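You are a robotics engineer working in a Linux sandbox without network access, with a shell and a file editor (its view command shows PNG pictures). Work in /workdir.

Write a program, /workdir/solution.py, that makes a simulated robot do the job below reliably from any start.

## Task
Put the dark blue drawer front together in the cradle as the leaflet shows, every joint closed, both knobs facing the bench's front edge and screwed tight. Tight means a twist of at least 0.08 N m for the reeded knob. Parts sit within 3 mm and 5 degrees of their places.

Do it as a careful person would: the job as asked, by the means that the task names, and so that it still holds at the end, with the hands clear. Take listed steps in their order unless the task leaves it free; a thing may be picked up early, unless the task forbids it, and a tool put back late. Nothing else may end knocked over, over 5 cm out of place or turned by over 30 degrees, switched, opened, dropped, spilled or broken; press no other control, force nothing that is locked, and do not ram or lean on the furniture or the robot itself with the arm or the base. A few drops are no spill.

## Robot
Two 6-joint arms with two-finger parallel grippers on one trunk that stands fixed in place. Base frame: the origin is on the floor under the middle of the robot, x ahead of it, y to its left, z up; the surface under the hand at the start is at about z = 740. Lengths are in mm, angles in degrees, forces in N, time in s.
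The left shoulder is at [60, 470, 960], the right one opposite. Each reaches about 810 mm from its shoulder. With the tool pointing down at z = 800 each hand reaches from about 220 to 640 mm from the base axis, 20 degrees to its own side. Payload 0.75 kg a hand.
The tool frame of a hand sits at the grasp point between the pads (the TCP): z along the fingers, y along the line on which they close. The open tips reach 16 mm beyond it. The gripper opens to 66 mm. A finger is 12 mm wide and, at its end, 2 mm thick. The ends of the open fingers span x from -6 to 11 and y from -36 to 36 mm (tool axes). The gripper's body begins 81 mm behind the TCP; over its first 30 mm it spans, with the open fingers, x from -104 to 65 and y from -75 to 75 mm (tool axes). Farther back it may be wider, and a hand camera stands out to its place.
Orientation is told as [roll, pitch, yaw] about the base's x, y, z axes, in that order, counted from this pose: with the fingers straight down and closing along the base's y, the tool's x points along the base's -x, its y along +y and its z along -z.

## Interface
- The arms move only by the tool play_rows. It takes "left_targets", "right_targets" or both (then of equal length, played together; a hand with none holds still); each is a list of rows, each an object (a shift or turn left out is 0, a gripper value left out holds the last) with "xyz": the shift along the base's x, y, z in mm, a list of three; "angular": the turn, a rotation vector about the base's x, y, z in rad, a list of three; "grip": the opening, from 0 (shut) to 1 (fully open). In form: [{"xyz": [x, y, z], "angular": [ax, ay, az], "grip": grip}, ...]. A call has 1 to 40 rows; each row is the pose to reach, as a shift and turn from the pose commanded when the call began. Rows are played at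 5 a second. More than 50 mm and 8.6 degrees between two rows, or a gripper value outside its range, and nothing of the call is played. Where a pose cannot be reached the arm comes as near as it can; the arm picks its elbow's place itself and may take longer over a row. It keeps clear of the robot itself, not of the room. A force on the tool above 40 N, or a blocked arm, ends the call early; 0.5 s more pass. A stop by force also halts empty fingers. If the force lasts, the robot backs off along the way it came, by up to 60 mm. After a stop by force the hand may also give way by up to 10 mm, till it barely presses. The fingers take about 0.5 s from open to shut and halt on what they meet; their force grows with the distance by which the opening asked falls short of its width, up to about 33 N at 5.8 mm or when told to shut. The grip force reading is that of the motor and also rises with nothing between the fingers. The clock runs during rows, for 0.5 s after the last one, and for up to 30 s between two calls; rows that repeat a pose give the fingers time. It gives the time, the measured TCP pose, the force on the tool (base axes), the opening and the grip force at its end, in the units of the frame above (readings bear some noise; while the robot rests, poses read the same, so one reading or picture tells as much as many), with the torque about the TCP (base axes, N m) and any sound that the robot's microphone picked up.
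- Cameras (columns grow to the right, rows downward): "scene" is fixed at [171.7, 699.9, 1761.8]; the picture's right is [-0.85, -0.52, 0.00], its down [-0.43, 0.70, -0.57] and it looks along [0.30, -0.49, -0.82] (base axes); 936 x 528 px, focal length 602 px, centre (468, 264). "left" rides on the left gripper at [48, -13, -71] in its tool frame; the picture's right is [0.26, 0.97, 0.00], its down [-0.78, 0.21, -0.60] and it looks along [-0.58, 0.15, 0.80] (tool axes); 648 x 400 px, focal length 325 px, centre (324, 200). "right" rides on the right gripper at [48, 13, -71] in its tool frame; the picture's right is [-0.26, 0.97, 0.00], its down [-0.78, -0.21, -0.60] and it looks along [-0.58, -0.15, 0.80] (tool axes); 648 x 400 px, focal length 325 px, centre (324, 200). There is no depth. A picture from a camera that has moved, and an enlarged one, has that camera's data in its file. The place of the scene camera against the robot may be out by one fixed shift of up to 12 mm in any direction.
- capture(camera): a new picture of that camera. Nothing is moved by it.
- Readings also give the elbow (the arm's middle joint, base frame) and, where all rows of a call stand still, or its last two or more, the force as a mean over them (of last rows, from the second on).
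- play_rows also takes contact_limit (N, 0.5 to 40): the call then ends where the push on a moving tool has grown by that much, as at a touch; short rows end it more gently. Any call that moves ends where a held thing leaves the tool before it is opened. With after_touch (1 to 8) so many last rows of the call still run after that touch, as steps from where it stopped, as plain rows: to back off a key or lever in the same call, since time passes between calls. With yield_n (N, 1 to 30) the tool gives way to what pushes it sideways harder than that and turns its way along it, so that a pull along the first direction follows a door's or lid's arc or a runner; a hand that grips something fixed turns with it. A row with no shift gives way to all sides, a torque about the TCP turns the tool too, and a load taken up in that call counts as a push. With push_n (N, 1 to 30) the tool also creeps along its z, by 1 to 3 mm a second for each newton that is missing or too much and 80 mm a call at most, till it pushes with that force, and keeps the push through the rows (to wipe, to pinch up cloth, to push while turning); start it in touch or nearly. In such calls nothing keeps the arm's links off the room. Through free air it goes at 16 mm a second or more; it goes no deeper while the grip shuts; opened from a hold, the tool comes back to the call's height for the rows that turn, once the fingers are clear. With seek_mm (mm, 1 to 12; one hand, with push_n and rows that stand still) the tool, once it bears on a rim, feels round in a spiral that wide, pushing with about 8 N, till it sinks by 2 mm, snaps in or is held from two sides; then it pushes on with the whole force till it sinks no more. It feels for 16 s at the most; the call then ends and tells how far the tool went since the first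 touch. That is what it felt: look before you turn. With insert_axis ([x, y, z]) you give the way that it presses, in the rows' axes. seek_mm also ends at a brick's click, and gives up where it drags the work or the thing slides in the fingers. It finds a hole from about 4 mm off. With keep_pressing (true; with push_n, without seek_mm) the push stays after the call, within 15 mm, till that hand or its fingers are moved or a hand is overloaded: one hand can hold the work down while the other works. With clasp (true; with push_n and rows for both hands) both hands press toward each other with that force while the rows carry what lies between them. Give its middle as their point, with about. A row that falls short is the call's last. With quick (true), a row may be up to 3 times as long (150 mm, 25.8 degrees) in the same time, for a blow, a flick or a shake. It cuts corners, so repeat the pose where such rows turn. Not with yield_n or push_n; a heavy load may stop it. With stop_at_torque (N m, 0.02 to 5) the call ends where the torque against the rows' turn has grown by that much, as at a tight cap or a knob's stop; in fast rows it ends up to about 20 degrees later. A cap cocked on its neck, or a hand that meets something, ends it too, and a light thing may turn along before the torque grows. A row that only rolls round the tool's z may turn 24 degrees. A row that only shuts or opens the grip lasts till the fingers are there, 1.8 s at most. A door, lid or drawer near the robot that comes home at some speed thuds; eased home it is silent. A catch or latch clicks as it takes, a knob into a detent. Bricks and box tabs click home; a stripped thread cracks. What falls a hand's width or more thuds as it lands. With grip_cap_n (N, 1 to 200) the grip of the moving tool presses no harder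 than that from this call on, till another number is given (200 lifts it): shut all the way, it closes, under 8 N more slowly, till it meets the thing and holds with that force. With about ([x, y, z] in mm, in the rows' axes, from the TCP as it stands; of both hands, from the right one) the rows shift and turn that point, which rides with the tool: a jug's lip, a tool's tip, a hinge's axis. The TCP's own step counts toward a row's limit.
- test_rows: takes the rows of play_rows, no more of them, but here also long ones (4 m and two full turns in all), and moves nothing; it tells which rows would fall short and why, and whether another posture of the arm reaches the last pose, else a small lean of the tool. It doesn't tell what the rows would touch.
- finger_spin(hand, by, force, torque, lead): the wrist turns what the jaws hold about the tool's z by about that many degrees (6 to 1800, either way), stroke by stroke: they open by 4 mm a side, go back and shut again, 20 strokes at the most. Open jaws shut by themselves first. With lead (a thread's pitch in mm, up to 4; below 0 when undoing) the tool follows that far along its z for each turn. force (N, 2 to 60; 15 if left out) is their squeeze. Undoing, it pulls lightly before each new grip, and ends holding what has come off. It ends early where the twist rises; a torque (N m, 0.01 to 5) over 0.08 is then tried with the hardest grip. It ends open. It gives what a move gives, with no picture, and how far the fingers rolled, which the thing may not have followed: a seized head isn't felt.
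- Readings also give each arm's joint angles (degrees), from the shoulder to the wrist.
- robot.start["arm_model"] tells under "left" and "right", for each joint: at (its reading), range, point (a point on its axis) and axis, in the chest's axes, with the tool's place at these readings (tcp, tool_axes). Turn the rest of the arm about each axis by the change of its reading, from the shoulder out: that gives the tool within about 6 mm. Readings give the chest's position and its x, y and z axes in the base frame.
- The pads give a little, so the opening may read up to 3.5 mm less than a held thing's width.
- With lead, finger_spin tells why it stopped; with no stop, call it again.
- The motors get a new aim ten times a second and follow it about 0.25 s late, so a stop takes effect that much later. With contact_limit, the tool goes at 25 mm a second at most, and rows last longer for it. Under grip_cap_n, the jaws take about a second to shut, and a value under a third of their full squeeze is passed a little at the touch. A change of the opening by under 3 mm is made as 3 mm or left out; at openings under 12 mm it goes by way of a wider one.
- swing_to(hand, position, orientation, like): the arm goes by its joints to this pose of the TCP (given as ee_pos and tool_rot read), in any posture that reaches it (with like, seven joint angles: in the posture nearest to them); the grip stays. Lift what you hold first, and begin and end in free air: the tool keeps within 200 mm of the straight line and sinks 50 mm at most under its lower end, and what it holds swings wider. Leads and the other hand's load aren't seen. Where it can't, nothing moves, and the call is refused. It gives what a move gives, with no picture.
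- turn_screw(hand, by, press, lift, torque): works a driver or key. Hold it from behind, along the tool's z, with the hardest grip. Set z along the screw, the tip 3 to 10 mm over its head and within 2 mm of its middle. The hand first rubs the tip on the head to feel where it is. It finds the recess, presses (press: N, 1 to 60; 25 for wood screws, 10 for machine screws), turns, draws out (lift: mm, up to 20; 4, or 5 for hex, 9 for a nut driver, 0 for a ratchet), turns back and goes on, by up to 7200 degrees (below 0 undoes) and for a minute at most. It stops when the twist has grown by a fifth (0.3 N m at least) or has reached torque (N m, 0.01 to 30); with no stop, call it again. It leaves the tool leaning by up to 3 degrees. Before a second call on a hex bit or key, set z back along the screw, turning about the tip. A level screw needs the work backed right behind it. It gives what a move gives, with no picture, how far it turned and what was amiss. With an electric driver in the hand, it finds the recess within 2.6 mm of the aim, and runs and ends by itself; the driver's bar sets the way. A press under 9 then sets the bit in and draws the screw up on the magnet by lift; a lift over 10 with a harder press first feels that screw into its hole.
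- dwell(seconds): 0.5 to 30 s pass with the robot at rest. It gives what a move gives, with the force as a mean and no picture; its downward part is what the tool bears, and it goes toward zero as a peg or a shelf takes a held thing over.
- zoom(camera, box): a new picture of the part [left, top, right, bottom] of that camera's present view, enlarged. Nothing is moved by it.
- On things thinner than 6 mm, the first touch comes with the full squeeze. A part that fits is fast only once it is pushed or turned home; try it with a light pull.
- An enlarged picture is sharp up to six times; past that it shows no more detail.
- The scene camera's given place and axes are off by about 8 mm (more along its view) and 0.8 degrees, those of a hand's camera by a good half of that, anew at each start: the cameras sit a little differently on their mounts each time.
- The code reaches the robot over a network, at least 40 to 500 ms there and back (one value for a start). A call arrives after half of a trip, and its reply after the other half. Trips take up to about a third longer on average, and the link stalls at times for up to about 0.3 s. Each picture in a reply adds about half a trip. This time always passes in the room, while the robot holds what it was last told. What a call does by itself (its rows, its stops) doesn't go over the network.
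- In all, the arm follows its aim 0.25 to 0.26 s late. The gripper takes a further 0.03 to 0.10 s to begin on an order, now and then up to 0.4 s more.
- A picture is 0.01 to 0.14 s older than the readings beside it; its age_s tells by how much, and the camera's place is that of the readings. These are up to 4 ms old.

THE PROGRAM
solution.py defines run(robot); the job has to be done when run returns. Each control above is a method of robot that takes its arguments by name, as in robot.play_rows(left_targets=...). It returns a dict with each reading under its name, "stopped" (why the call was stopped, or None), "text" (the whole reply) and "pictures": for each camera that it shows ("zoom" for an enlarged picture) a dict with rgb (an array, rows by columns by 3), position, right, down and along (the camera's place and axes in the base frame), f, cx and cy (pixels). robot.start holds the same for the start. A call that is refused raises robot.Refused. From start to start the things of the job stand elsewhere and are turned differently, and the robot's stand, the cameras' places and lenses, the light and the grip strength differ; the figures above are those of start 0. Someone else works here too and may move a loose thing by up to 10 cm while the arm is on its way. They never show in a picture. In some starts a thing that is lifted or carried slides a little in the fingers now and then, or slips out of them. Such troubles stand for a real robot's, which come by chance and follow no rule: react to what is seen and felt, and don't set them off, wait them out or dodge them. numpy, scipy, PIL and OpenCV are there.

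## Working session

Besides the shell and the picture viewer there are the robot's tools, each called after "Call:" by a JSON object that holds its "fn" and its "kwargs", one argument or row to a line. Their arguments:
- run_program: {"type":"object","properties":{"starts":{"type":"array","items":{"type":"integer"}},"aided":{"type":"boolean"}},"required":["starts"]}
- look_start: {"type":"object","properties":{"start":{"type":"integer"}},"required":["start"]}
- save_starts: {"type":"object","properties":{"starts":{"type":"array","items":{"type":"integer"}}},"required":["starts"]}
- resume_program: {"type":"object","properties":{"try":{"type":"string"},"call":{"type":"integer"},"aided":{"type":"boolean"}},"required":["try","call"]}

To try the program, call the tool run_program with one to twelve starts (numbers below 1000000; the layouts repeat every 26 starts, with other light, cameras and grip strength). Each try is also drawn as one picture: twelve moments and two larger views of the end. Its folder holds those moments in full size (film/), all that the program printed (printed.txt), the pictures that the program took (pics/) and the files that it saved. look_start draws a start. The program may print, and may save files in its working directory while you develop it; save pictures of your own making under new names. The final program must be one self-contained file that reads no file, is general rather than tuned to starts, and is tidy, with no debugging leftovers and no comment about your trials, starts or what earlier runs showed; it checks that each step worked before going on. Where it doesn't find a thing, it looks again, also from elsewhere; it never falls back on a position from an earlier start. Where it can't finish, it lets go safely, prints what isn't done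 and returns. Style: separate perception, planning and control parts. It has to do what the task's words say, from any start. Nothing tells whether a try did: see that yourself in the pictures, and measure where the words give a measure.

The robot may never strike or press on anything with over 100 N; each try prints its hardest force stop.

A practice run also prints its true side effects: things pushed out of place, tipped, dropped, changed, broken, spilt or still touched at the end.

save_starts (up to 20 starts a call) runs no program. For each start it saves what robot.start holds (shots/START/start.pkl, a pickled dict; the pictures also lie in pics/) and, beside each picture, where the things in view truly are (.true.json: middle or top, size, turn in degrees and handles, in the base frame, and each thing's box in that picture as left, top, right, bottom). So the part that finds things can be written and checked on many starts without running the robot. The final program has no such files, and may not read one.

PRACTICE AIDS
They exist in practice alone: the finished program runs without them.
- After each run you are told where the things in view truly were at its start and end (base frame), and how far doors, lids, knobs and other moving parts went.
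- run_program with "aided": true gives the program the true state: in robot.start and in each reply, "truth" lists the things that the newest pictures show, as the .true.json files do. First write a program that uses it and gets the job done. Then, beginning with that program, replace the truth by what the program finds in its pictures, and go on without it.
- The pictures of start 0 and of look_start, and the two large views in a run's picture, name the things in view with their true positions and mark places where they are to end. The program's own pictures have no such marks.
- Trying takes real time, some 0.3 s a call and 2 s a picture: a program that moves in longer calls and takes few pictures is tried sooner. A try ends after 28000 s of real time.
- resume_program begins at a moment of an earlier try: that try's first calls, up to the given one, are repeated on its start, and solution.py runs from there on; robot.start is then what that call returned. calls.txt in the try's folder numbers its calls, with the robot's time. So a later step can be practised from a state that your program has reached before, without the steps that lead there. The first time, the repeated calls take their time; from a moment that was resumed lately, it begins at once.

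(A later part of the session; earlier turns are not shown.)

```bash
cd /workdir; cat exp/off.py exp/fitfinger.py dev/base0.py exp/common.py; cat mont.py b.sh
```

```text
import sys,pickle,json,time,glob
src=''.join(open('/workdir/dev/'+f).read() for f in ('a_geom.py','b_parts.py','c_edges.py','d_belief.py'))
exec(compile(src,'core','exec'))
np.set_printoptions(precision=2,suppress=True,linewidth=190)
from scipy.optimize import least_squares
def finger(p,s):
    xa,xb,sa,sb,g,t0,st,z1,t2,xc,zc,r,tb,zk,xk=p
    pts=[]
    for z,t in ((16,t0),(z1,t0+st*(16-z1)),(-48,t2)):
        d=16-z
        pts+=[(x,y,z) for x in (xa-sa*d,xb+sb*d) for y in (g*d,t)]
    bul=[(xc+r*np.cos(a),y,zc+r*np.sin(a)) for a in np.arange(-90,60,20)*DEG for y in (g*(16-zc-r*np.sin(a)),tb)]
    bul+=[(xk,g*(16-zk),zk),(xk,tb-3,zk),(0,g*(16-zk),zk),(0,tb-3,zk),(0,g*(16-zc+r),zc-r),(0,tb,zc-r)]
    base=[(x,y,z) for x in(-19.5,19.5) for y in (g*72,tb) for z in(-54,-81)]
    return [np.array(q)*(1,s,1) for q in (pts,bul,base)]
def overlay(rgb,E,shift=None,k=2,gam=0.7):
    im=cv2.resize((255*(rgb/255.)**gam).astype(np.uint8),None,fx=k,fy=k,interpolation=cv2.INTER_CUBIC)
    for e in E:
        sh=np.zeros_like(e.pixels) if shift is None else shift
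        if hasattr(e,'offsets'): w,t=e.misfit(sh,np.full(len(sh),1.5))
        else: t=np.ones(len(sh))
        for u,n,tt,f in zip(e.pixels+sh,e.normal,t,e.firm):
            c=((0,255,0) if f else (0,220,255)) if tt>0.2 else (255,0,0)
            a=((u+0.5)*k-0.5); tn=np.array([n[1],-n[0]])*2*k
            cv2.line(im,tuple((16*(a-tn)).astype(int).tolist()),tuple((16*(a+tn)).astype(int).tolist()),c,1,cv2.LINE_AA,4)
    return im
def sheet(ims,cols,path='/tmp/a.png'):
    h=max(i.shape[0] for i in ims); w=max(i.shape[1] for i in ims)
    W=np.zeros((h*((len(ims)+cols-1)//cols),w*cols,3),np.uint8)
    for k,i in enumerate(ims): W[k//cols*h:k//cols*h+i.shape[0],k%cols*w:k%cols*w+i.shape[1]]=i
    cv2.imwrite(path,W[...,::-1])
exec(open('/workdir/exp/off.py').read())
from scipy.ndimage import map_coordinates, distance_transform_edt as edt
cams=[]
for s in range(26):
    d=pickle.load(open(f'shots/{s}/start.pkl','rb'))
    for h in SIDE: cams.append((h,[(d[h+'_grip_width'],d['pictures'][h])]))
for s in (3,7,18,22):
    L=pickle.load(open(f'runs/006_start{s}/log.pkl','rb'))['log']
    for h in SIDE:
        cams[2*s+(h=='right')][1].extend((e['r'][h+'_grip_width'],e['pics'][h]) for e in L[1:15] if e['r'][h+'_grip_width']<60)
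p=np.array([-2.43,7.59,0.354,0.208,0.096,1.27,0.418,-28,25,15,-45,10,26,-33,17.])
mounts=[np.zeros(6) for c in cams]
def mnt(h,m): return nominal_mount(h)@pose(rotation(m[:3]*DEG),m[3:])
pics=[[Picture(r) for w,r in c[1]] for c in cams]
sheetbox=box((3000,3000,10),(0,0,900),BENCH); back=Shape([sheetbox,box((10,3000,3000),(-900,0,0),BENCH),box((3000,10,3000),(0,900,0),BENCH),box((3000,10,3000),(0,-900,0),BENCH)],0)
def bodies(p,w): 
    return [(pose(None,(0,s*w/2,0)),SH[s]) for s in(-1,1)]+[(np.eye(4),back)]
class Fix:
    def __init__(s,T,parent=None): s.T,s.parent=T,parent
    def place(s,v,sl,T,J): return T@s.T,J
def init():
  SH={s:Shape([Solid(q,ROBOT) for q in finger(p,s)],1) for s in(-1,1)}
  for ci,((h,lst),pc) in enumerate(zip(cams,pics)):
    B=Belief(); B.put('m',np.eye(4),np.array([.4*DEG]*3+[2.8,2.8,4.5])); cam=Frame('m',Fix(nominal_mount(h)))
    V=[];W=[]
    for (w,r),pic in list(zip(lst,pc))[:1]:
        fr=[Fix(pose(None,(0,s*w/2,0))) for s in(-1,1)]; W+=fr
        V.append(View(pic,cam,[(fr[0],SH[-1]),(fr[1],SH[1]),(Fix(np.eye(4)),back)]))
    for k in range(2):
        t=time.time(); F=Fit(B,V,W,12).run(); B.values=B.varied(F.step)
        if k==0: B.cov=B.cov*0.1
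    m=B.values['m']; mounts[ci]=np.r_[rotation_vector(m[:3,:3])/DEG,m[:3,3]]
    sup=[round(F.support(f)[0],2) for f in W]
    if min(sup)<0.6: print(ci,mounts[ci],sup,round(time.time()-t,3))
init()
for it,reach in enumerate((30,20,12,8,5,4,3)):
    SH={s:Shape([Solid(q,ROBOT) for q in finger(p,s)],2) for s in(-1,1)}
    data=[]; EE=[]
    for ci,((h,lst),pc) in enumerate(zip(cams,pics)):
        for (w,r),pic in zip(lst,pc):
            C=mnt(h,mounts[ci]); B=bodies(p,w)
            e=Edges(pic,C,B,[0,1],14); e.search(reach,9); EE.append((r['rgb'],e))
            way,t=e.misfit(np.zeros_like(e.pixels),np.full(len(e.pixels),float(reach)))
            ok=(t>0.3)&e.firm
            # barycentric weights on the hull edge
            idx=[];
            for b,x in zip(e.body[ok],e.local[ok]):
                sh=B[b][1]; v=sh.ends-sh.starts; tt=((x-sh.starts)*v).sum(1)/(v*v).sum(1); k=np.linalg.norm(sh.starts+tt[:,None]*v-x,axis=1).argmin()
                i=np.linalg.norm(sh.points-sh.starts[k],axis=1).argmin(); j=np.linalg.norm(sh.points-sh.ends[k],axis=1).argmin()
                idx.append((i,j,tt[k],2*b-1))
            data.append((ci,w,pic,np.array(idx),e.normal[ok],(e.pixels+way[:,None]*e.normal)[ok],e.depth[ok]))
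    def res(x):
        P=np.vstack(finger(x[:len(p)],1)); M=x[len(p):].reshape(-1,6); out=[]
        Cs=[mnt(c[0],m) for c,m in zip(cams,M)]
        for ci,w,pic,idx,n,u,dep in data:
            X=P[idx[:,0].astype(int)]*(1-idx[:,2:3])+P[idx[:,1].astype(int)]*idx[:,2:3]; X[:,1]=(X[:,1]+w/2)*idx[:,3]
            out.append(((pic.pixels(Cs[ci],X)[0]-u)*n).sum(1)*np.minimum(dep/70,1)**2)
        return np.concatenate(out+[(M/[.4,.4,.4,2.5,2.5,2.5]).ravel()*0.7,(x[:len(p)]-p)*np.array([3,3,100,100,100,3,100,30,30,1,1,1,1,1,1])])
    from scipy.sparse import lil_matrix
    n=sum(len(d[3]) for d in data); S=lil_matrix((n+6*len(cams)+len(p),len(p)+6*len(cams))); S[:,:len(p)]=1; o=0
    for d in data: S[o:o+len(d[3]),len(p)+6*d[0]:len(p)+6*d[0]+6]=1; o+=len(d[3])
    for k in range(6*len(cams)): S[n+k,len(p)+k]=1
    r=least_squares(res,np.r_[p,np.ravel(mounts)],jac_sparsity=S,loss='soft_l1',f_scale=max(0.7,reach/6),max_nfev=25,x_scale='jac')
    p=r.x[:len(p)]; mounts=list(r.x[len(p):].reshape(-1,6))
    print(it,np.median(abs(r.fun[:n])),p.round(3).tolist(),np.mean(mounts,0),np.std(mounts,0),flush=True)
pickle.dump((p,mounts),open('exp/finger.pkl','wb'))
sheet([overlay(EE[k][0],[EE[k][1]],k=1) for k in (0,1,7,8,9,14,15,16,30)],3)
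import numpy as np, cv2, pickle, time
from scipy.spatial.transform import Rotation as Rot
D=np.pi/180
def rx(a): c,s=np.cos(a),np.sin(a); return np.array([[1,0,0],[0,c,-s],[0,s,c]])
def ry(a): c,s=np.cos(a),np.sin(a); return np.array([[c,0,s],[0,1,0],[-s,0,c]])
def rz(a): c,s=np.cos(a),np.sin(a); return np.array([[c,-s,0],[s,c,0],[0,0,1]])
def pose(R=None,p=(0,0,0)):
    T=np.eye(4)
    if R is not None: T[:3,:3]=R
    T[:3,3]=p; return T
def inv(T): return pose(T[:3,:3].T,-T[:3,:3].T@T[:3,3])
def rotvec(R): return cv2.Rodrigues(np.ascontiguousarray(R))[0].ravel() if np.trace(R)<2.99 else Rot.from_matrix(R).as_rotvec()
def rotmat(v): return cv2.Rodrigues(np.asarray(v,float))[0]
def unit(v): v=np.asarray(v,float); return v/np.linalg.norm(v)
DOWN=np.diag([-1.,1,-1])
SIDE={'left':-1,'right':1}
L1,A1,L2,L3=305.85,11.23*D,300.,199.7
QLO=np.array([-175,-104,2,-175,-105,-175])*D; QHI=np.array([175,70,178,175,126,175])*D
def shoulder(h): return np.array([60,-470.*SIDE[h],960])
def fk(h,q):
    s=SIDE[h]; R1=rz(s*q[0])
    e=shoulder(h)+L1*(R1@ry(q[1]+A1))[:,2]
    R3=R1@ry(q[1]+q[2]); w=e+L2*R3[:,2]
    R=R3@rz(s*q[3])@ry(q[4])@rz(s*q[5])
    return pose(R,w+L3*R[:,2])
def ik(h,T):
    s=SIDE[h]; w=T[:3,3]-L3*T[:3,2]-shoulder(h)
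    d=np.linalg.norm(w)
    if d>=L1+L2-0.01 or d<60: return None
    hd=np.arctan2(w[1],w[0]); el=np.arctan2(np.hypot(w[0],w[1]),w[2])
    a=np.arccos((L1**2+d*d-L2**2)/(2*L1*d)); b=np.arccos((d*d-L1**2-L2**2)/(2*L1*L2))
    q2=el-a-A1; q3=b+A1
    M=(rz(hd)@ry(q2+q3)).T@T[:3,:3]
    return np.array([s*hd,q2,q3,s*np.arctan2(M[1,2],M[0,2]),np.arccos(np.clip(M[2,2],-1,1)),s*np.arctan2(M[2,1],-M[2,0])])
def read_pose(r,h):
    a=np.array(r[h+'_tool_rot'])*D
    return pose(rz(a[2])@ry(a[1])@rx(a[0])@DOWN,r[h+'_ee_pos'])
def read_q(r,h): return np.delete(np.array(r[h+'_joint angles']),2)*D
def cam_pose(p):
    R=np.array([p['right'],p['down'],p['along']]).T; u,_,v=np.linalg.svd(R)
    return pose(u@v,p['position'])
def mount(h):
    s=SIDE[h]
    R=np.array([[-0.2565*s,0.9665,0],[-0.776,-0.206*s,-0.596],[-0.576,-0.153*s,0.803]]).T
    u,_,v=np.linalg.svd(R); return pose(u@v,[48,13*s,-71])
class Arm0:
    def __init__(s,robot,h):
        s.robot,s.h=robot,h; s.r=robot.start; s.cmd=read_pose(s.r,h); s.log=[]
    def rows(s,Ts,grip=None,**kw):
        for i in range(0,len(Ts),40):
            rows=[]
            for T in Ts[i:i+40]:
                row={'xyz':(T[:3,3]-s.cmd[:3,3]).tolist(),'angular':rotvec(T[:3,:3]@s.cmd[:3,:3].T).tolist()}
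                if grip is not None: row['grip']=grip
                rows.append(row)
            s.r=s.robot.play_rows(**{s.h+'_targets':rows},**kw); s.cmd=Ts[i:i+40][-1].copy()
            s.log.append((s.cmd,{k:v for k,v in s.r.items() if k not in('pictures','truth')}))
            if s.r['stopped']: print('STOP',s.r['stopped']); break
        return s.r
    def go(s,T,grip=None):
        q0,q1=ik(s.h,s.cmd),ik(s.h,T)
        assert q1 is not None and np.all(q1>QLO) and np.all(q1<QHI),(q1,T)
        n=1
        while True:
            P=[fk(s.h,q0+(q1-q0)*k/n) for k in range(n+1)]
            if all(np.linalg.norm(a[:3,3]-b[:3,3])<40 and np.linalg.norm(rotvec(a[:3,:3]@b[:3,:3].T))<7.5*D for a,b in zip(P,P[1:])): break
            n+=1
        return s.rows(P[1:]+[P[-1]],grip)
    def line(s,T,step=20,grip=None,**kw):
        A=s.cmd; v=rotvec(T[:3,:3]@A[:3,:3].T); d=T[:3,3]-A[:3,3]
        n=int(max(np.linalg.norm(d)/step,np.linalg.norm(v)/(7*D)))+1
        return s.rows([pose(rotmat(v*k/n)@A[:3,:3],A[:3,3]+d*k/n) for k in range(1,n+1)],grip,**kw)
    def pose(s): return read_pose(s.r,s.h)
def frame_z(z,x):
    z=unit(z); y=unit(np.cross(z,x)); return np.array([np.cross(y,z),y,z]).T
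def look_pose(h,eye,target,up):
    z=unit(np.array(target,float)-eye); x=unit(np.cross(-np.array(up,float),z)); y=np.cross(z,x)
    return pose(np.array([x,y,z]).T,eye)@inv(mount(h))
def zoom_at(robot,cam,pic,P,k):
    C=cam_pose(pic); v=inv(C)[:3]@np.append(P,1); u=pic['f']*v[:2]/v[2]+[pic['cx'],pic['cy']]
    H,W=pic['rgb'].shape[:2]; w,h=W/k/2,H/k/2
    u=np.clip(u,[w,h],[W-w,H-h])
    return robot.zoom(camera=cam,box=[float(u[0]-w),float(u[1]-h),float(u[0]+w),float(u[1]+h)])['pictures']['zoom']
import os
def feasible(h,T):
    q=ik(h,T); return q is not None and np.all(q>QLO+0.05) and np.all(q<QHI-0.05) and q[4]>0.35
def play2(robot,A,paths,grip=None):
    n=max(len(p) for p in paths.values()); kw={}
    for h,P in paths.items():
        P=P+[P[-1]]*(n-len(P)); a=A[h]
        kw[h+'_targets']=[dict(xyz=(T[:3,3]-a.cmd[:3,3]).tolist(),angular=rotvec(T[:3,:3]@a.cmd[:3,:3].T).tolist(),**({} if grip is None else {'grip':grip})) for T in P]
        a.cmd=P[-1]
    r=robot.play_rows(**kw)
    if r['stopped']: print('STOP',r['stopped'])
    return r
def jpath(h,T0,T1):
    q0,q1=ik(h,T0),ik(h,T1); n=1
    while True:
        P=[fk(h,q0+(q1-q0)*k/n) for k in range(n+1)]
        if all(np.linalg.norm(a[:3,3]-b[:3,3])<45 and np.linalg.norm(rotvec(a[:3,:3]@b[:3,:3].T))<8.2*D for a,b in zip(P,P[1:])): return P[1:]
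        n+=1
def lowest(T):
    return (np.array([[0,36,16],[0,-36,16],[-104,0,-81],[65,0,-81],[0,75,-81],[0,-75,-81],[-104,0,-130],[0,0,-240]])@T[:3,:3].T+T[:3,3])
import sys
from PIL import Image, ImageDraw
def mont(fs,out,cols=2,scale=1.0,label=True):
    ims=[Image.open(f).convert('RGB') for f in fs]
    ims=[i.resize((int(i.width*scale),int(i.height*scale)),Image.LANCZOS) if scale!=1 else i for i in ims]
    w=max(i.width for i in ims);h=max(i.height for i in ims)
    rows=(len(ims)+cols-1)//cols
    W=Image.new('RGB',(w*cols,h*rows))
    for k,i in enumerate(ims):
        W.paste(i,((k%cols)*w,(k//cols)*h))
        if label: ImageDraw.Draw(W).text(((k%cols)*w+3,(k//cols)*h+3),fs[k].split('/')[-1],fill=(255,0,0))
    W.save(out)
if __name__=='__main__':
    mont(sys.argv[4:],sys.argv[1],int(sys.argv[2]),float(sys.argv[3]))
#!/bin/bash
cat "$@" > /workdir/solution.py
```

View /workdir/start0/pics/000_scene.png

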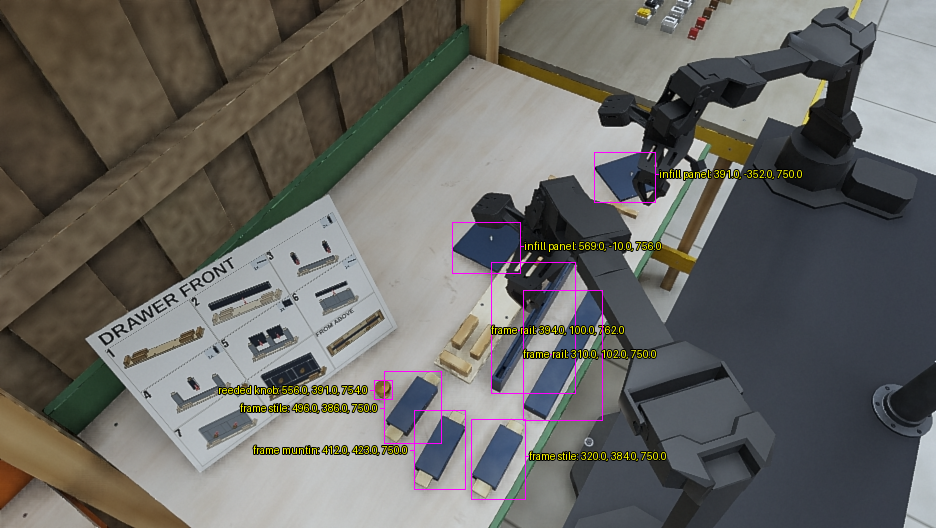

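```bash
cd /workdir; ls runs/005_start0/pics | grep png | tr '\n' ' '; python mont.py /tmp/a.png 3 0.8 runs/005_start0/pics/{007,009,011,019,027,031,036,041}_left.png runs/005_start0/pics/{047,049,052,055}_right.png; cat shots/0/pics/000_scene.true.json | head -c 3500
```

```text
000_left.png 000_right.png 000_scene.png 004_scene.png 007_left.png 009_left.png 011_left.png 012_zoom.png 014_zoom.png 015_zoom.png 019_left.png 020_zoom.png 021_zoom.png 022_zoom.png 023_zoom.png 027_left.png 028_zoom.png 029_zoom.png 031_left.png 033_zoom.png 034_zoom.png 036_left.png 037_zoom.png 038_zoom.png 041_left.png 042_zoom.png 047_right.png 049_right.png 052_right.png 053_zoom.png 055_right.png 056_zoom.png 057_zoom.png {"time_s": 0.0, "things": [{"name": "frame rail", "centre": [394.0, 100.0, 762.0], "size": [360.0, 20.0, 45.0], "yaw": -88.0, "tilt": 0, "foot_top_z": [740.0, 785.0], "box": [491, 262, 575, 393]}, {"name": "frame rail", "centre": [310.0, 102.0, 750.0], "size": [360.0, 20.0, 45.0], "yaw": -88.0, "tilt": 90, "foot_top_z": [740.0, 760.0], "box": [523, 290, 602, 420]}, {"name": "frame stile", "centre": [320.0, 384.0, 750.0], "size": [45.0, 20.0, 140.0], "yaw": 2.0, "tilt": 90, "foot_top_z": [740.0, 760.0], "box": [471, 419, 525, 499]}, {"name": "frame muntin", "centre": [412.0, 423.0, 750.0], "size": [45.0, 20.0, 140.0], "yaw": 5.0, "tilt": 90, "foot_top_z": [740.0, 760.0], "box": [414, 410, 465, 489]}, {"name": "frame stile", "centre": [496.0, 386.0, 750.0], "size": [45.0, 20.0, 140.0], "yaw": 1.0, "tilt": 90, "foot_top_z": [740.0, 760.0], "box": [384, 371, 441, 443]}, {"name": "infill panel", "centre": [569.0, -10.0, 756.0], "size": [130.0, 118.0, 20.0], "yaw": 87.0, "tilt": 6, "foot_top_z": [740.0, 772.0], "box": [452, 222, 520, 273]}, {"name": "infill panel", "centre":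 [391.0, -352.0, 750.0], "size": [130.0, 118.0, 20.0], "yaw": 55.0, "tilt": 0, "foot_top_z": [740.0, 760.0], "box": [594, 152, 655, 202]}, {"name": "reeded knob", "centre": [556.0, 391.0, 754.0], "size": [30.0, 30.0, 29.0], "yaw": 169.0, "tilt": 0, "foot_top_z": [740.0, 769.0], "box": [374, 380, 392, 399]}, {"name": "reeded knob", "centre": [459.0, -138.0, 754.0], "size": [30.0, 30.0, 29.0], "yaw": -161.0, "tilt": 0, "foot_top_z": [740.0, 769.0]}]}
```

View /tmp/a.png

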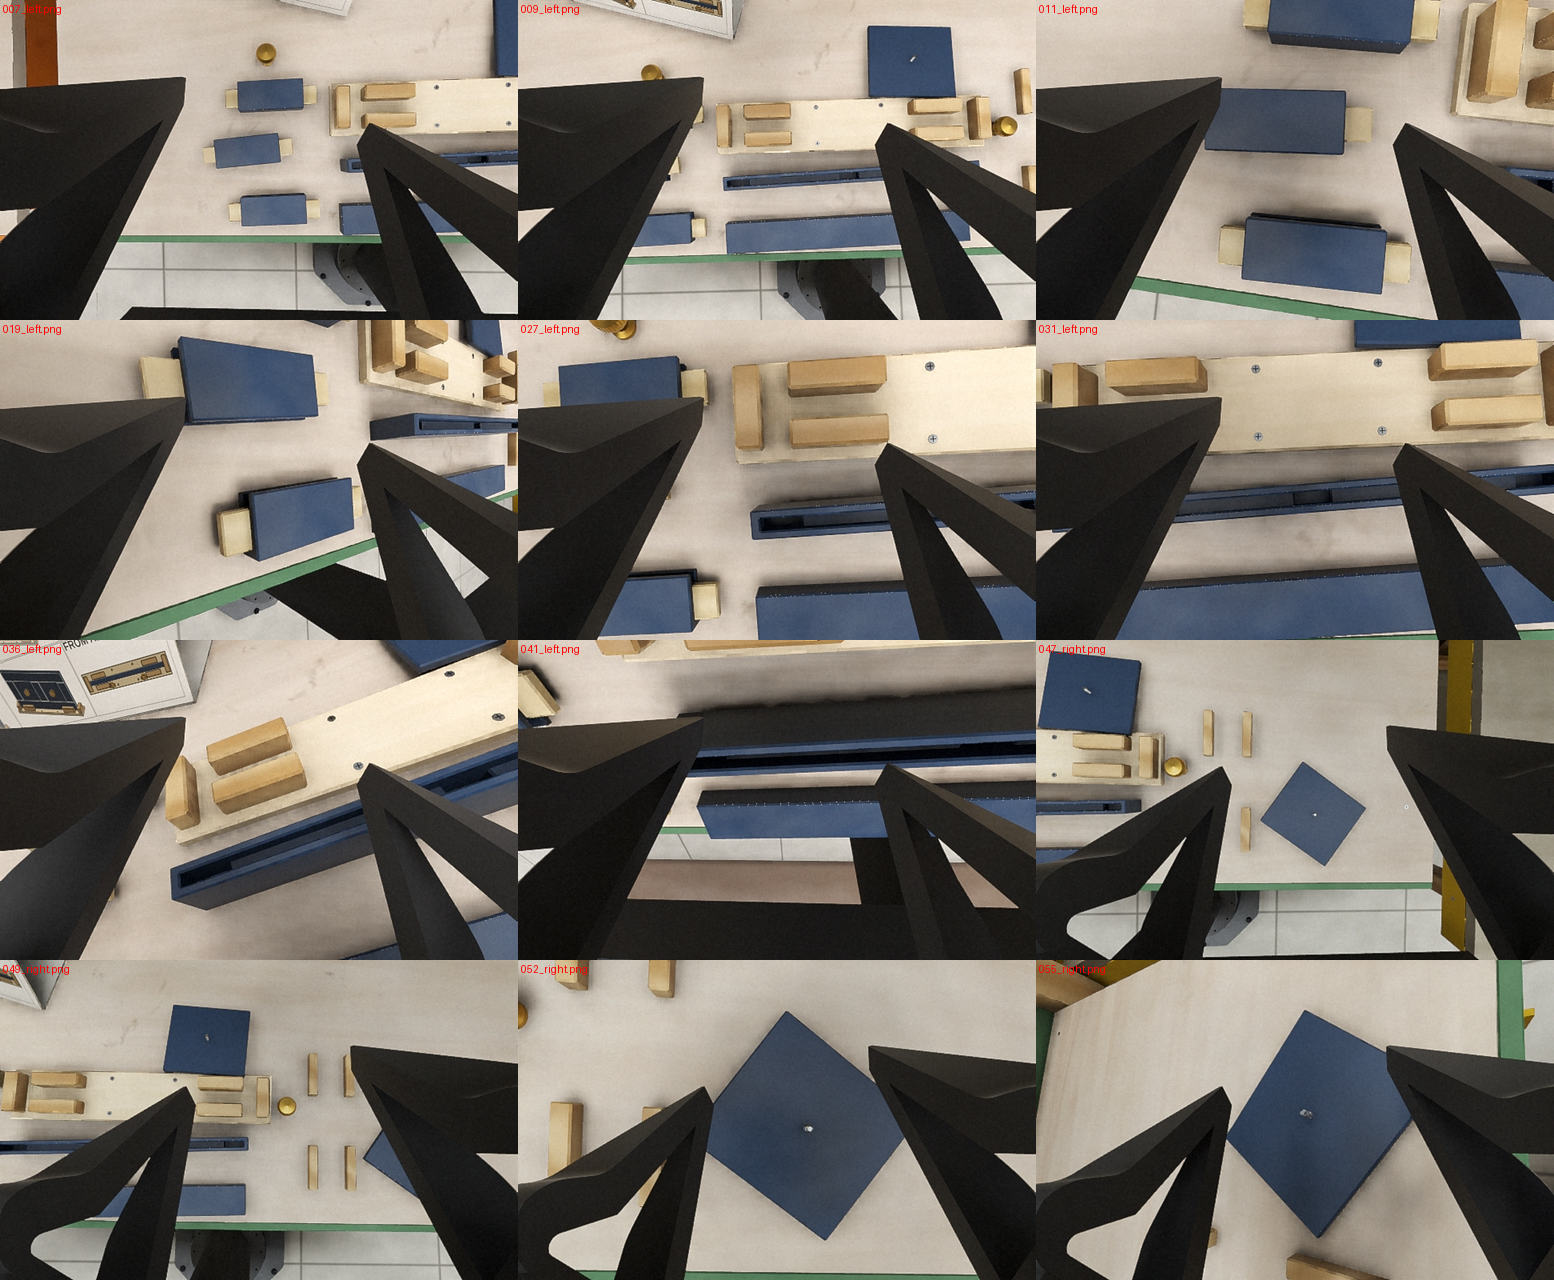

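```bash
cd /workdir; python mont.py /tmp/a.png 3 1.0 runs/005_start0/pics/{012,014,015,020,021,022,023,028,029,033,034,037}_zoom.png; ls runs/003_start0/pics runs/004_start0/pics pics | tr '\n' ' '
```

```text
pics:  runs/003_start0/pics: 000_left.json 000_left.png 000_right.json 000_right.png 000_scene.json 000_scene.png 001_zoom.json 001_zoom.png 002_zoom.json 002_zoom.png 003_zoom.json 003_zoom.png 004_zoom.json 004_zoom.png 005_zoom.json 005_zoom.png 006_zoom.json 006_zoom.png 007_zoom.json 007_zoom.png 008_zoom.json 008_zoom.png 009_zoom.json 009_zoom.png  runs/004_start0/pics: 000_left.json 000_left.png 000_right.json 000_right.png 000_scene.json 000_scene.png 003_left.json 003_left.png 004_scene.json 004_scene.png 008_left.json 008_left.png 
```

View /tmp/a.png

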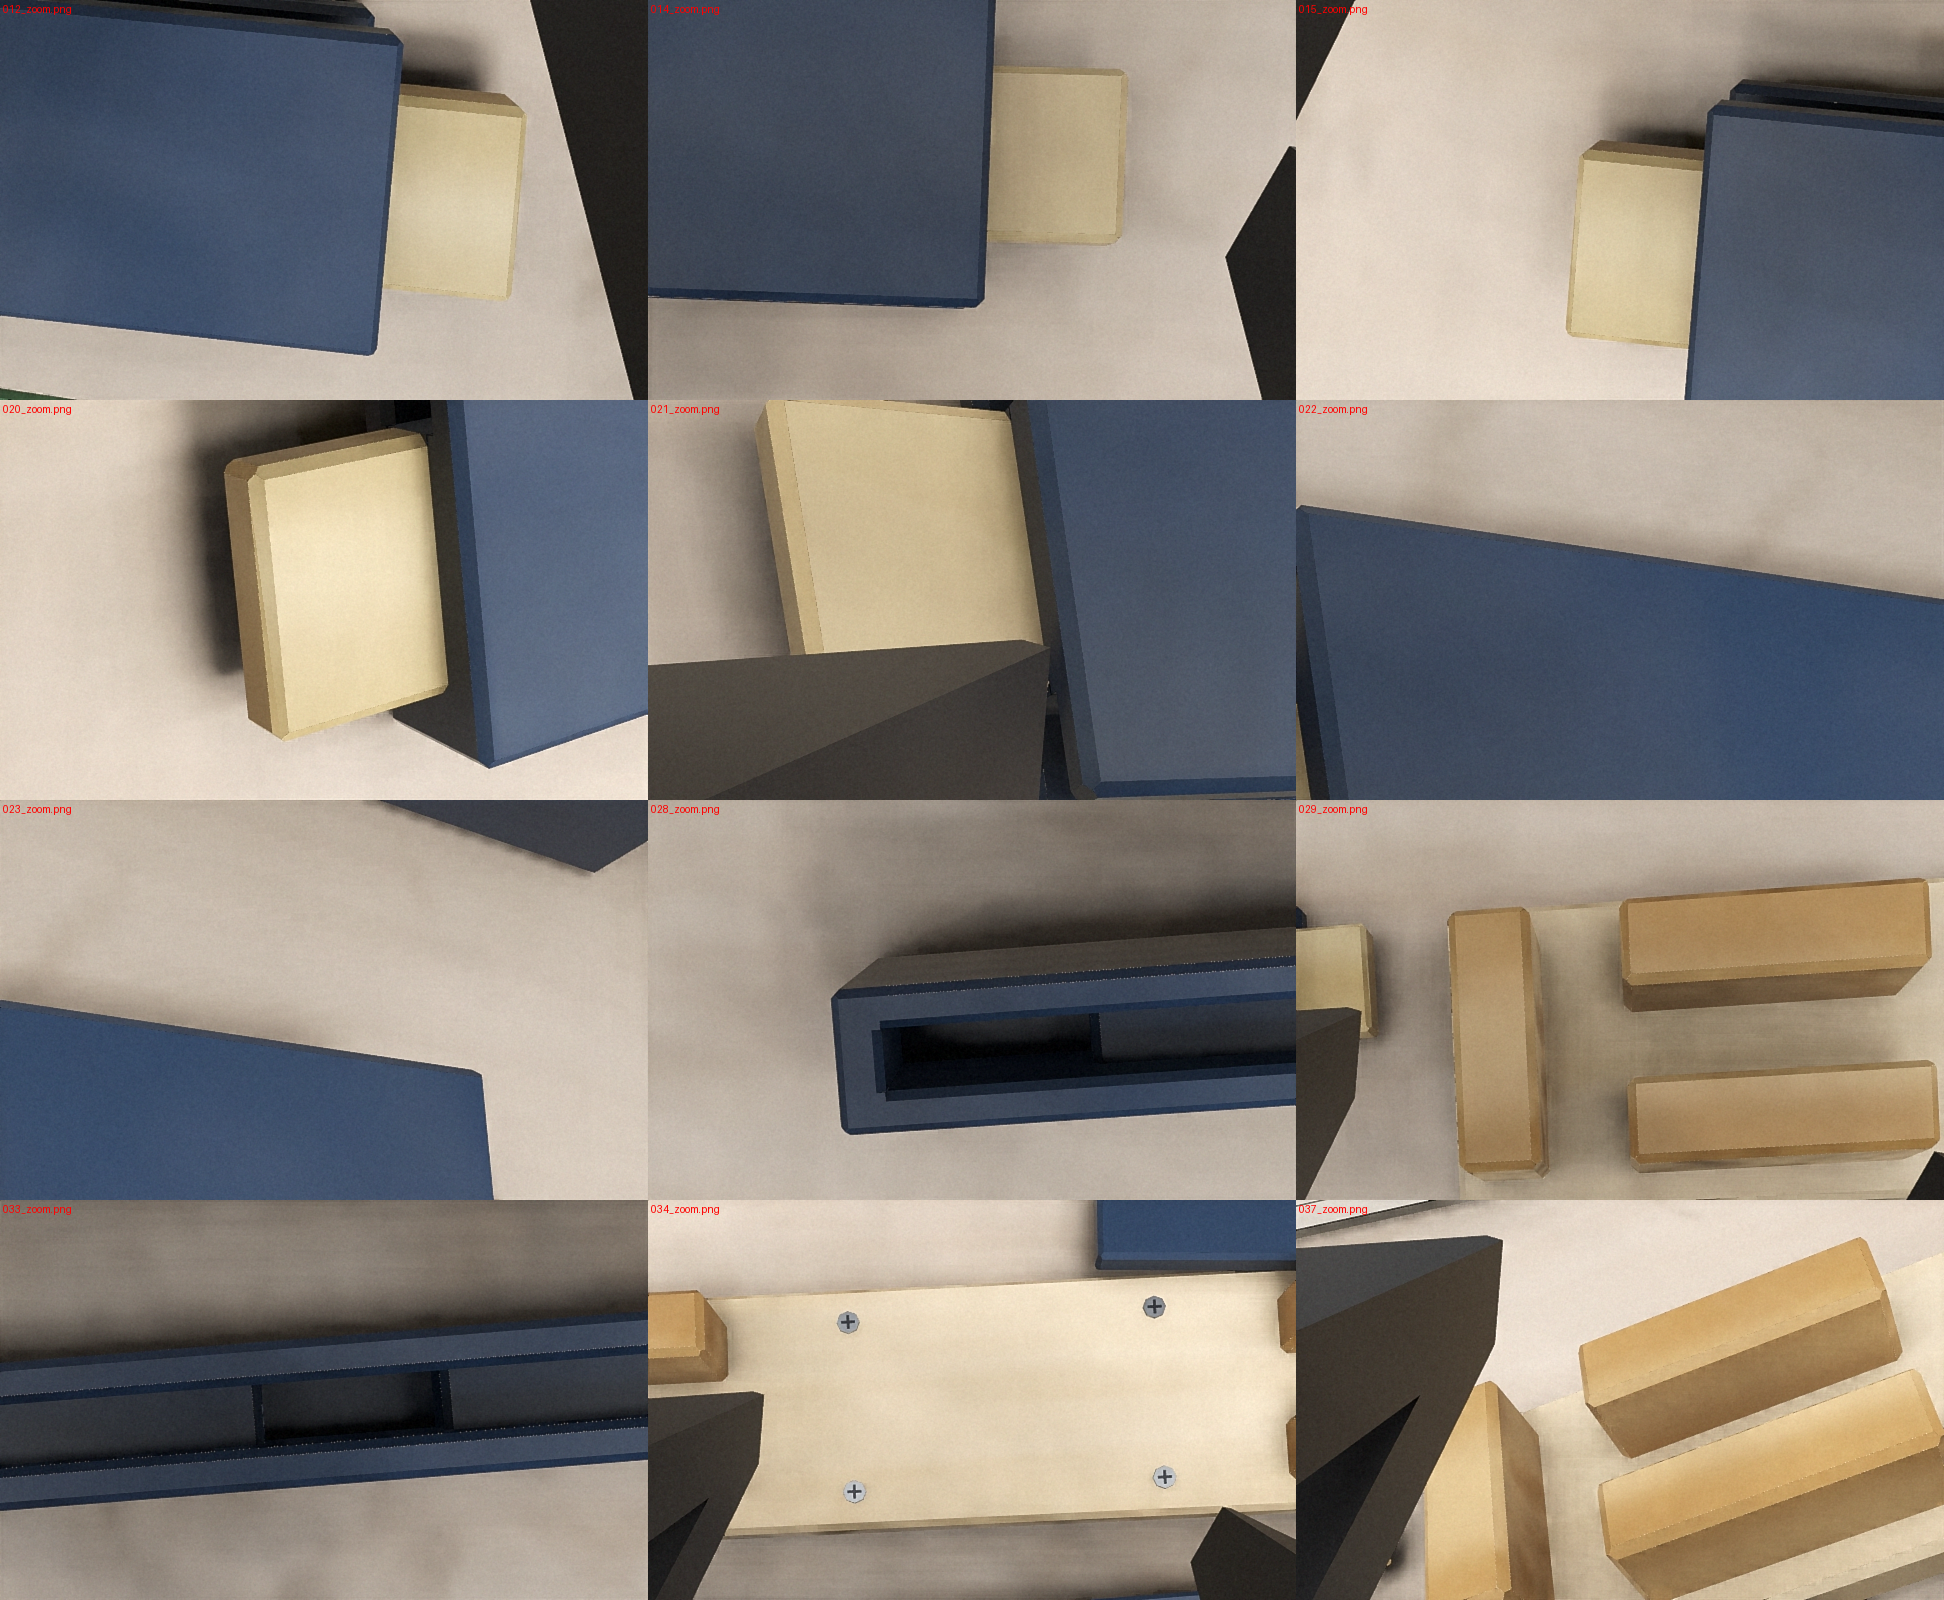

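```bash
cd /workdir; python - <<'E'
import json,glob,collections
S=collections.Counter()
for s in range(26):
    th={}
    for f in glob.glob(f'shots/{s}/pics/*.true.json'):
        for t in json.load(open(f))['things']: th[(t['name'],tuple(t['centre']))]=t
    for t in th.values(): S[(t['name'],tuple(t['size']))]+=1
    o=''
    for nm,ab in (('frame rail','R'),('frame stile','S'),('frame muntin','M'),('infill panel','P'),('reeded knob','K')):
        o+=' '+ab+' '.join('(%d,%d,%d|%d,%d)'%(*t['centre'][:2],t['centre'][2]-740,t['yaw'],t['tilt']) if ab!='K' else '(%d,%d)'%tuple(t['centre'][:2]) for t in th.values() if t['name']==nm)
    print(s,o)
print(S)
E
cat runs/005_start0/pics/007_left.json; cat runs/005_start0/pics/012_zoom.json; ls runs/005_start0
```

```text
0  R(394,100,22|-88,0) (310,102,10|-88,90) S(320,384,10|2,90) (496,386,10|1,90) M(412,423,10|5,90) P(569,-10,16|87,6) (391,-352,10|55,0) K(556,391) (459,-138)
1  R(387,77,22|-87,0) (307,30,10|-91,90) S(332,392,10|1,90) (566,349,10|29,90) M(438,382,10|31,90) P(494,74,22|-173,0) (588,-144,18|125,8) K(377,525) (424,-332)
2  R(382,-8,22|-89,0) (317,-34,10|-92,90) S(338,314,10|5,90) (557,335,10|19,90) M(424,291,10|-13,90) P(375,-377,20|165,8) (525,-5,20|149,7) K(422,434) (535,-439)
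3  R(417,59,22|-89,0) (340,62,10|-96,90) S(311,400,10|-5,90) (507,419,10|-24,90) M(395,405,10|-2,90) P(365,-213,24|-90,0) (581,-137,18|-123,7) K(509,564) (431,-416)
4  R(557,-73,22|87,0) (356,-45,10|-83,90) S(339,284,10|0,90) (521,235,10|-5,90) M(451,267,10|-1,90) P(340,-318,23|91,11) (567,-399,21|-108,11) K(316,431) (344,-445)
5  R(387,127,22|-90,0) (327,61,10|-90,90) S(330,422,10|10,90) (562,423,10|-2,90) M(447,431,10|1,90) P(565,64,17|128,5) (542,-154,23|-147,11) K(372,553) (579,-326)
6  R(417,91,22|-91,0) (340,168,10|-96,90) S(331,477,10|8,90) (548,370,10|13,90) M(415,498,10|10,90) P(455,-197,24|-103,0) (586,33,10|100,0) K(438,632) (602,-216)
7  R(435,2,22|-91,0) (366,43,10|-91,90) S(388,325,10|-6,90) (552,333,10|13,90) M(461,335,10|-4,90) P(415,-263,24|-90,0) (577,-331,19|-177,9) K(393,538) (420,-408)
8  R(388,-31,22|-93,0) (325,-76,10|-88,90) S(330,246,10|-6,90) (587,265,10|14,90) M(457,278,10|-8,90) P(365,-363,24|-90,0) (570,-53,17|-121,5) K(318,354) (445,-565)
9  R(395,163,22|91,0) (327,151,10|-89,90) S(315,439,10|7,90) (477,463,10|-2,90) M(395,437,10|-1,90) P(400,-155,24|-118,0) (580,-102,19|8,8) K(337,638) (451,-320)
10  R(398,28,22|-91,0) (320,26,10|-86,90) S(312,314,10|5,90) (521,289,10|19,90) M(398,296,10|-10,90) P(365,-313,24|-90,0) (565,-81,17|-49,5) K(467,447) (345,-447)
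11  R(403,101,22|-96,0) (310,116,10|-88,90) S(330,413,10|-8,90) (510,419,10|-24,90) M(412,427,10|8,90) P(538,-282,20|100,9) (604,65,10|12,0) K(475,589) (329,-455)
12  R(390,29,22|-91,0) (317,-26,10|-93,90) S(319,309,10|-8,90) (551,324,10|4,90) M(483,321,10|-1,90) P(530,-320,24|-4,0) (522,-20,20|-79,9) K(491,447) (576,-420)
13  R(399,-107,22|-89,0) (315,-156,10|-92,90) S(334,197,10|3,90) (515,206,10|-16,90) M(403,238,10|0,90) P(476,-563,10|161,0) (572,-278,16|80,6) K(472,333) (446,-351)
14  R(394,23,22|-90,0) (326,55,10|-91,90) S(315,367,10|-8,90) (562,315,10|4,90) M(462,421,10|-24,90) P(371,-278,20|96,8) (603,-169,17|-60,8) K(391,595) (561,-328)
15  R(384,45,22|-91,0) (327,87,10|-91,90) S(314,416,10|3,90) (481,432,10|-9,90) M(397,408,10|-2,90) P(612,-183,17|12,7) (599,39,10|-83,0) K(461,557) (354,-406)
16  R(393,62,22|-94,0) (313,112,10|-92,90) S(343,397,10|-3,90) (533,366,10|15,90) M(421,447,10|-7,90) P(365,-213,24|-90,0) (570,-189,21|100,11) K(468,593) (327,-321)
17  R(600,159,22|74,0) (365,112,10|-95,90) S(320,387,10|0,90) (522,445,10|6,90) M(393,400,10|-7,90) P(354,-201,24|10,0) (592,-159,18|104,8) K(439,533) (402,-359)
18  R(389,127,22|-90,0) (320,105,10|-93,90) S(307,418,10|0,90) (491,388,10|-1,90) M(391,420,10|10,90) P(460,-204,24|4,0) (615,53,10|130,0) K(322,531) (331,-314)
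19  R(387,94,22|-93,0) (321,118,10|-88,90) S(330,432,10|9,90) (483,393,10|-4,90) M(404,407,10|0,90) P(395,-183,24|77,0) (613,-118,10|97,0) K(439,603) (398,-341)
20  R(394,-3,22|-91,0) (324,2,10|-94,90) S(318,274,10|3,90) (507,285,10|6,90) M(416,267,10|1,90) P(365,-313,24|-90,0) (462,-470,10|-22,0) K(511,437) (587,-122)
21  R(395,8,22|-88,0) (319,68,10|-89,90) S(311,355,10|4,90) (485,354,10|6,90) M(401,299,10|-13,90) P(409,-350,19|-39,8) (600,-136,10|83,0) K(339,466) (578,-353)
22  R(387,83,22|-91,0) (316,51,10|-90,90) S(314,365,10|-5,90) (499,415,10|7,90) M(398,365,10|9,90) P(365,-213,24|-90,0) (603,58,10|-171,0) K(378,576) (419,-369)
23  R(411,-13,22|-90,0) (336,0,10|-89,90) S(322,303,10|4,90) (533,311,10|0,90) M(428,277,10|-4,90) P(353,-293,24|12,0) (533,-38,19|-96,8) K(393,507) (511,-404)
24  R(394,118,22|-85,0) (320,106,10|-89,90) S(315,426,10|1,90) (475,386,10|-3,90) M(403,399,10|0,90) P(419,-188,24|70,0) (606,-174,18|-35,6) K(478,506) (411,-347)
25  R(460,58,22|94,0) (375,105,10|-88,90) S(373,394,10|-1,90) (641,321,10|21,90) M(484,393,10|16,90) P(415,-213,24|-90,0) (664,-210,17|48,6) K(503,503) (375,-323)
Counter({('frame rail', (360.0, 20.0, 45.0)): 52, ('frame stile', (45.0, 20.0, 140.0)): 52, ('infill panel', (130.0, 118.0, 20.0)): 52, ('reeded knob', (30.0, 30.0, 29.0)): 52, ('frame muntin', (45.0, 20.0, 140.0)): 26, ('leaflet', (420.0, 193.0, 265.0)): 15})
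{"position": [402.0, 378.4, 1155.5], "right": [0.0167, -0.9998, -0.0114], "down": [-0.9997, -0.0169, 0.0207], "along": [-0.0209, 0.0111, -0.9997], "f": 324.9, "cx": 324.0, "cy": 200.0, "age_s": 0.049}{"position": [389.7, 398.0, 945.2], "right": [0.1818, -0.9832, -0.0181], "down": [-0.9832, -0.1821, 0.0156], "along": [-0.0186, 0.015, -0.9997], "f": 1299.6, "cx": -59.6, "cy": -318.0, "age_s": 0.05}calls.txt
film
film.png
pics
printed.txt
solution.py
```

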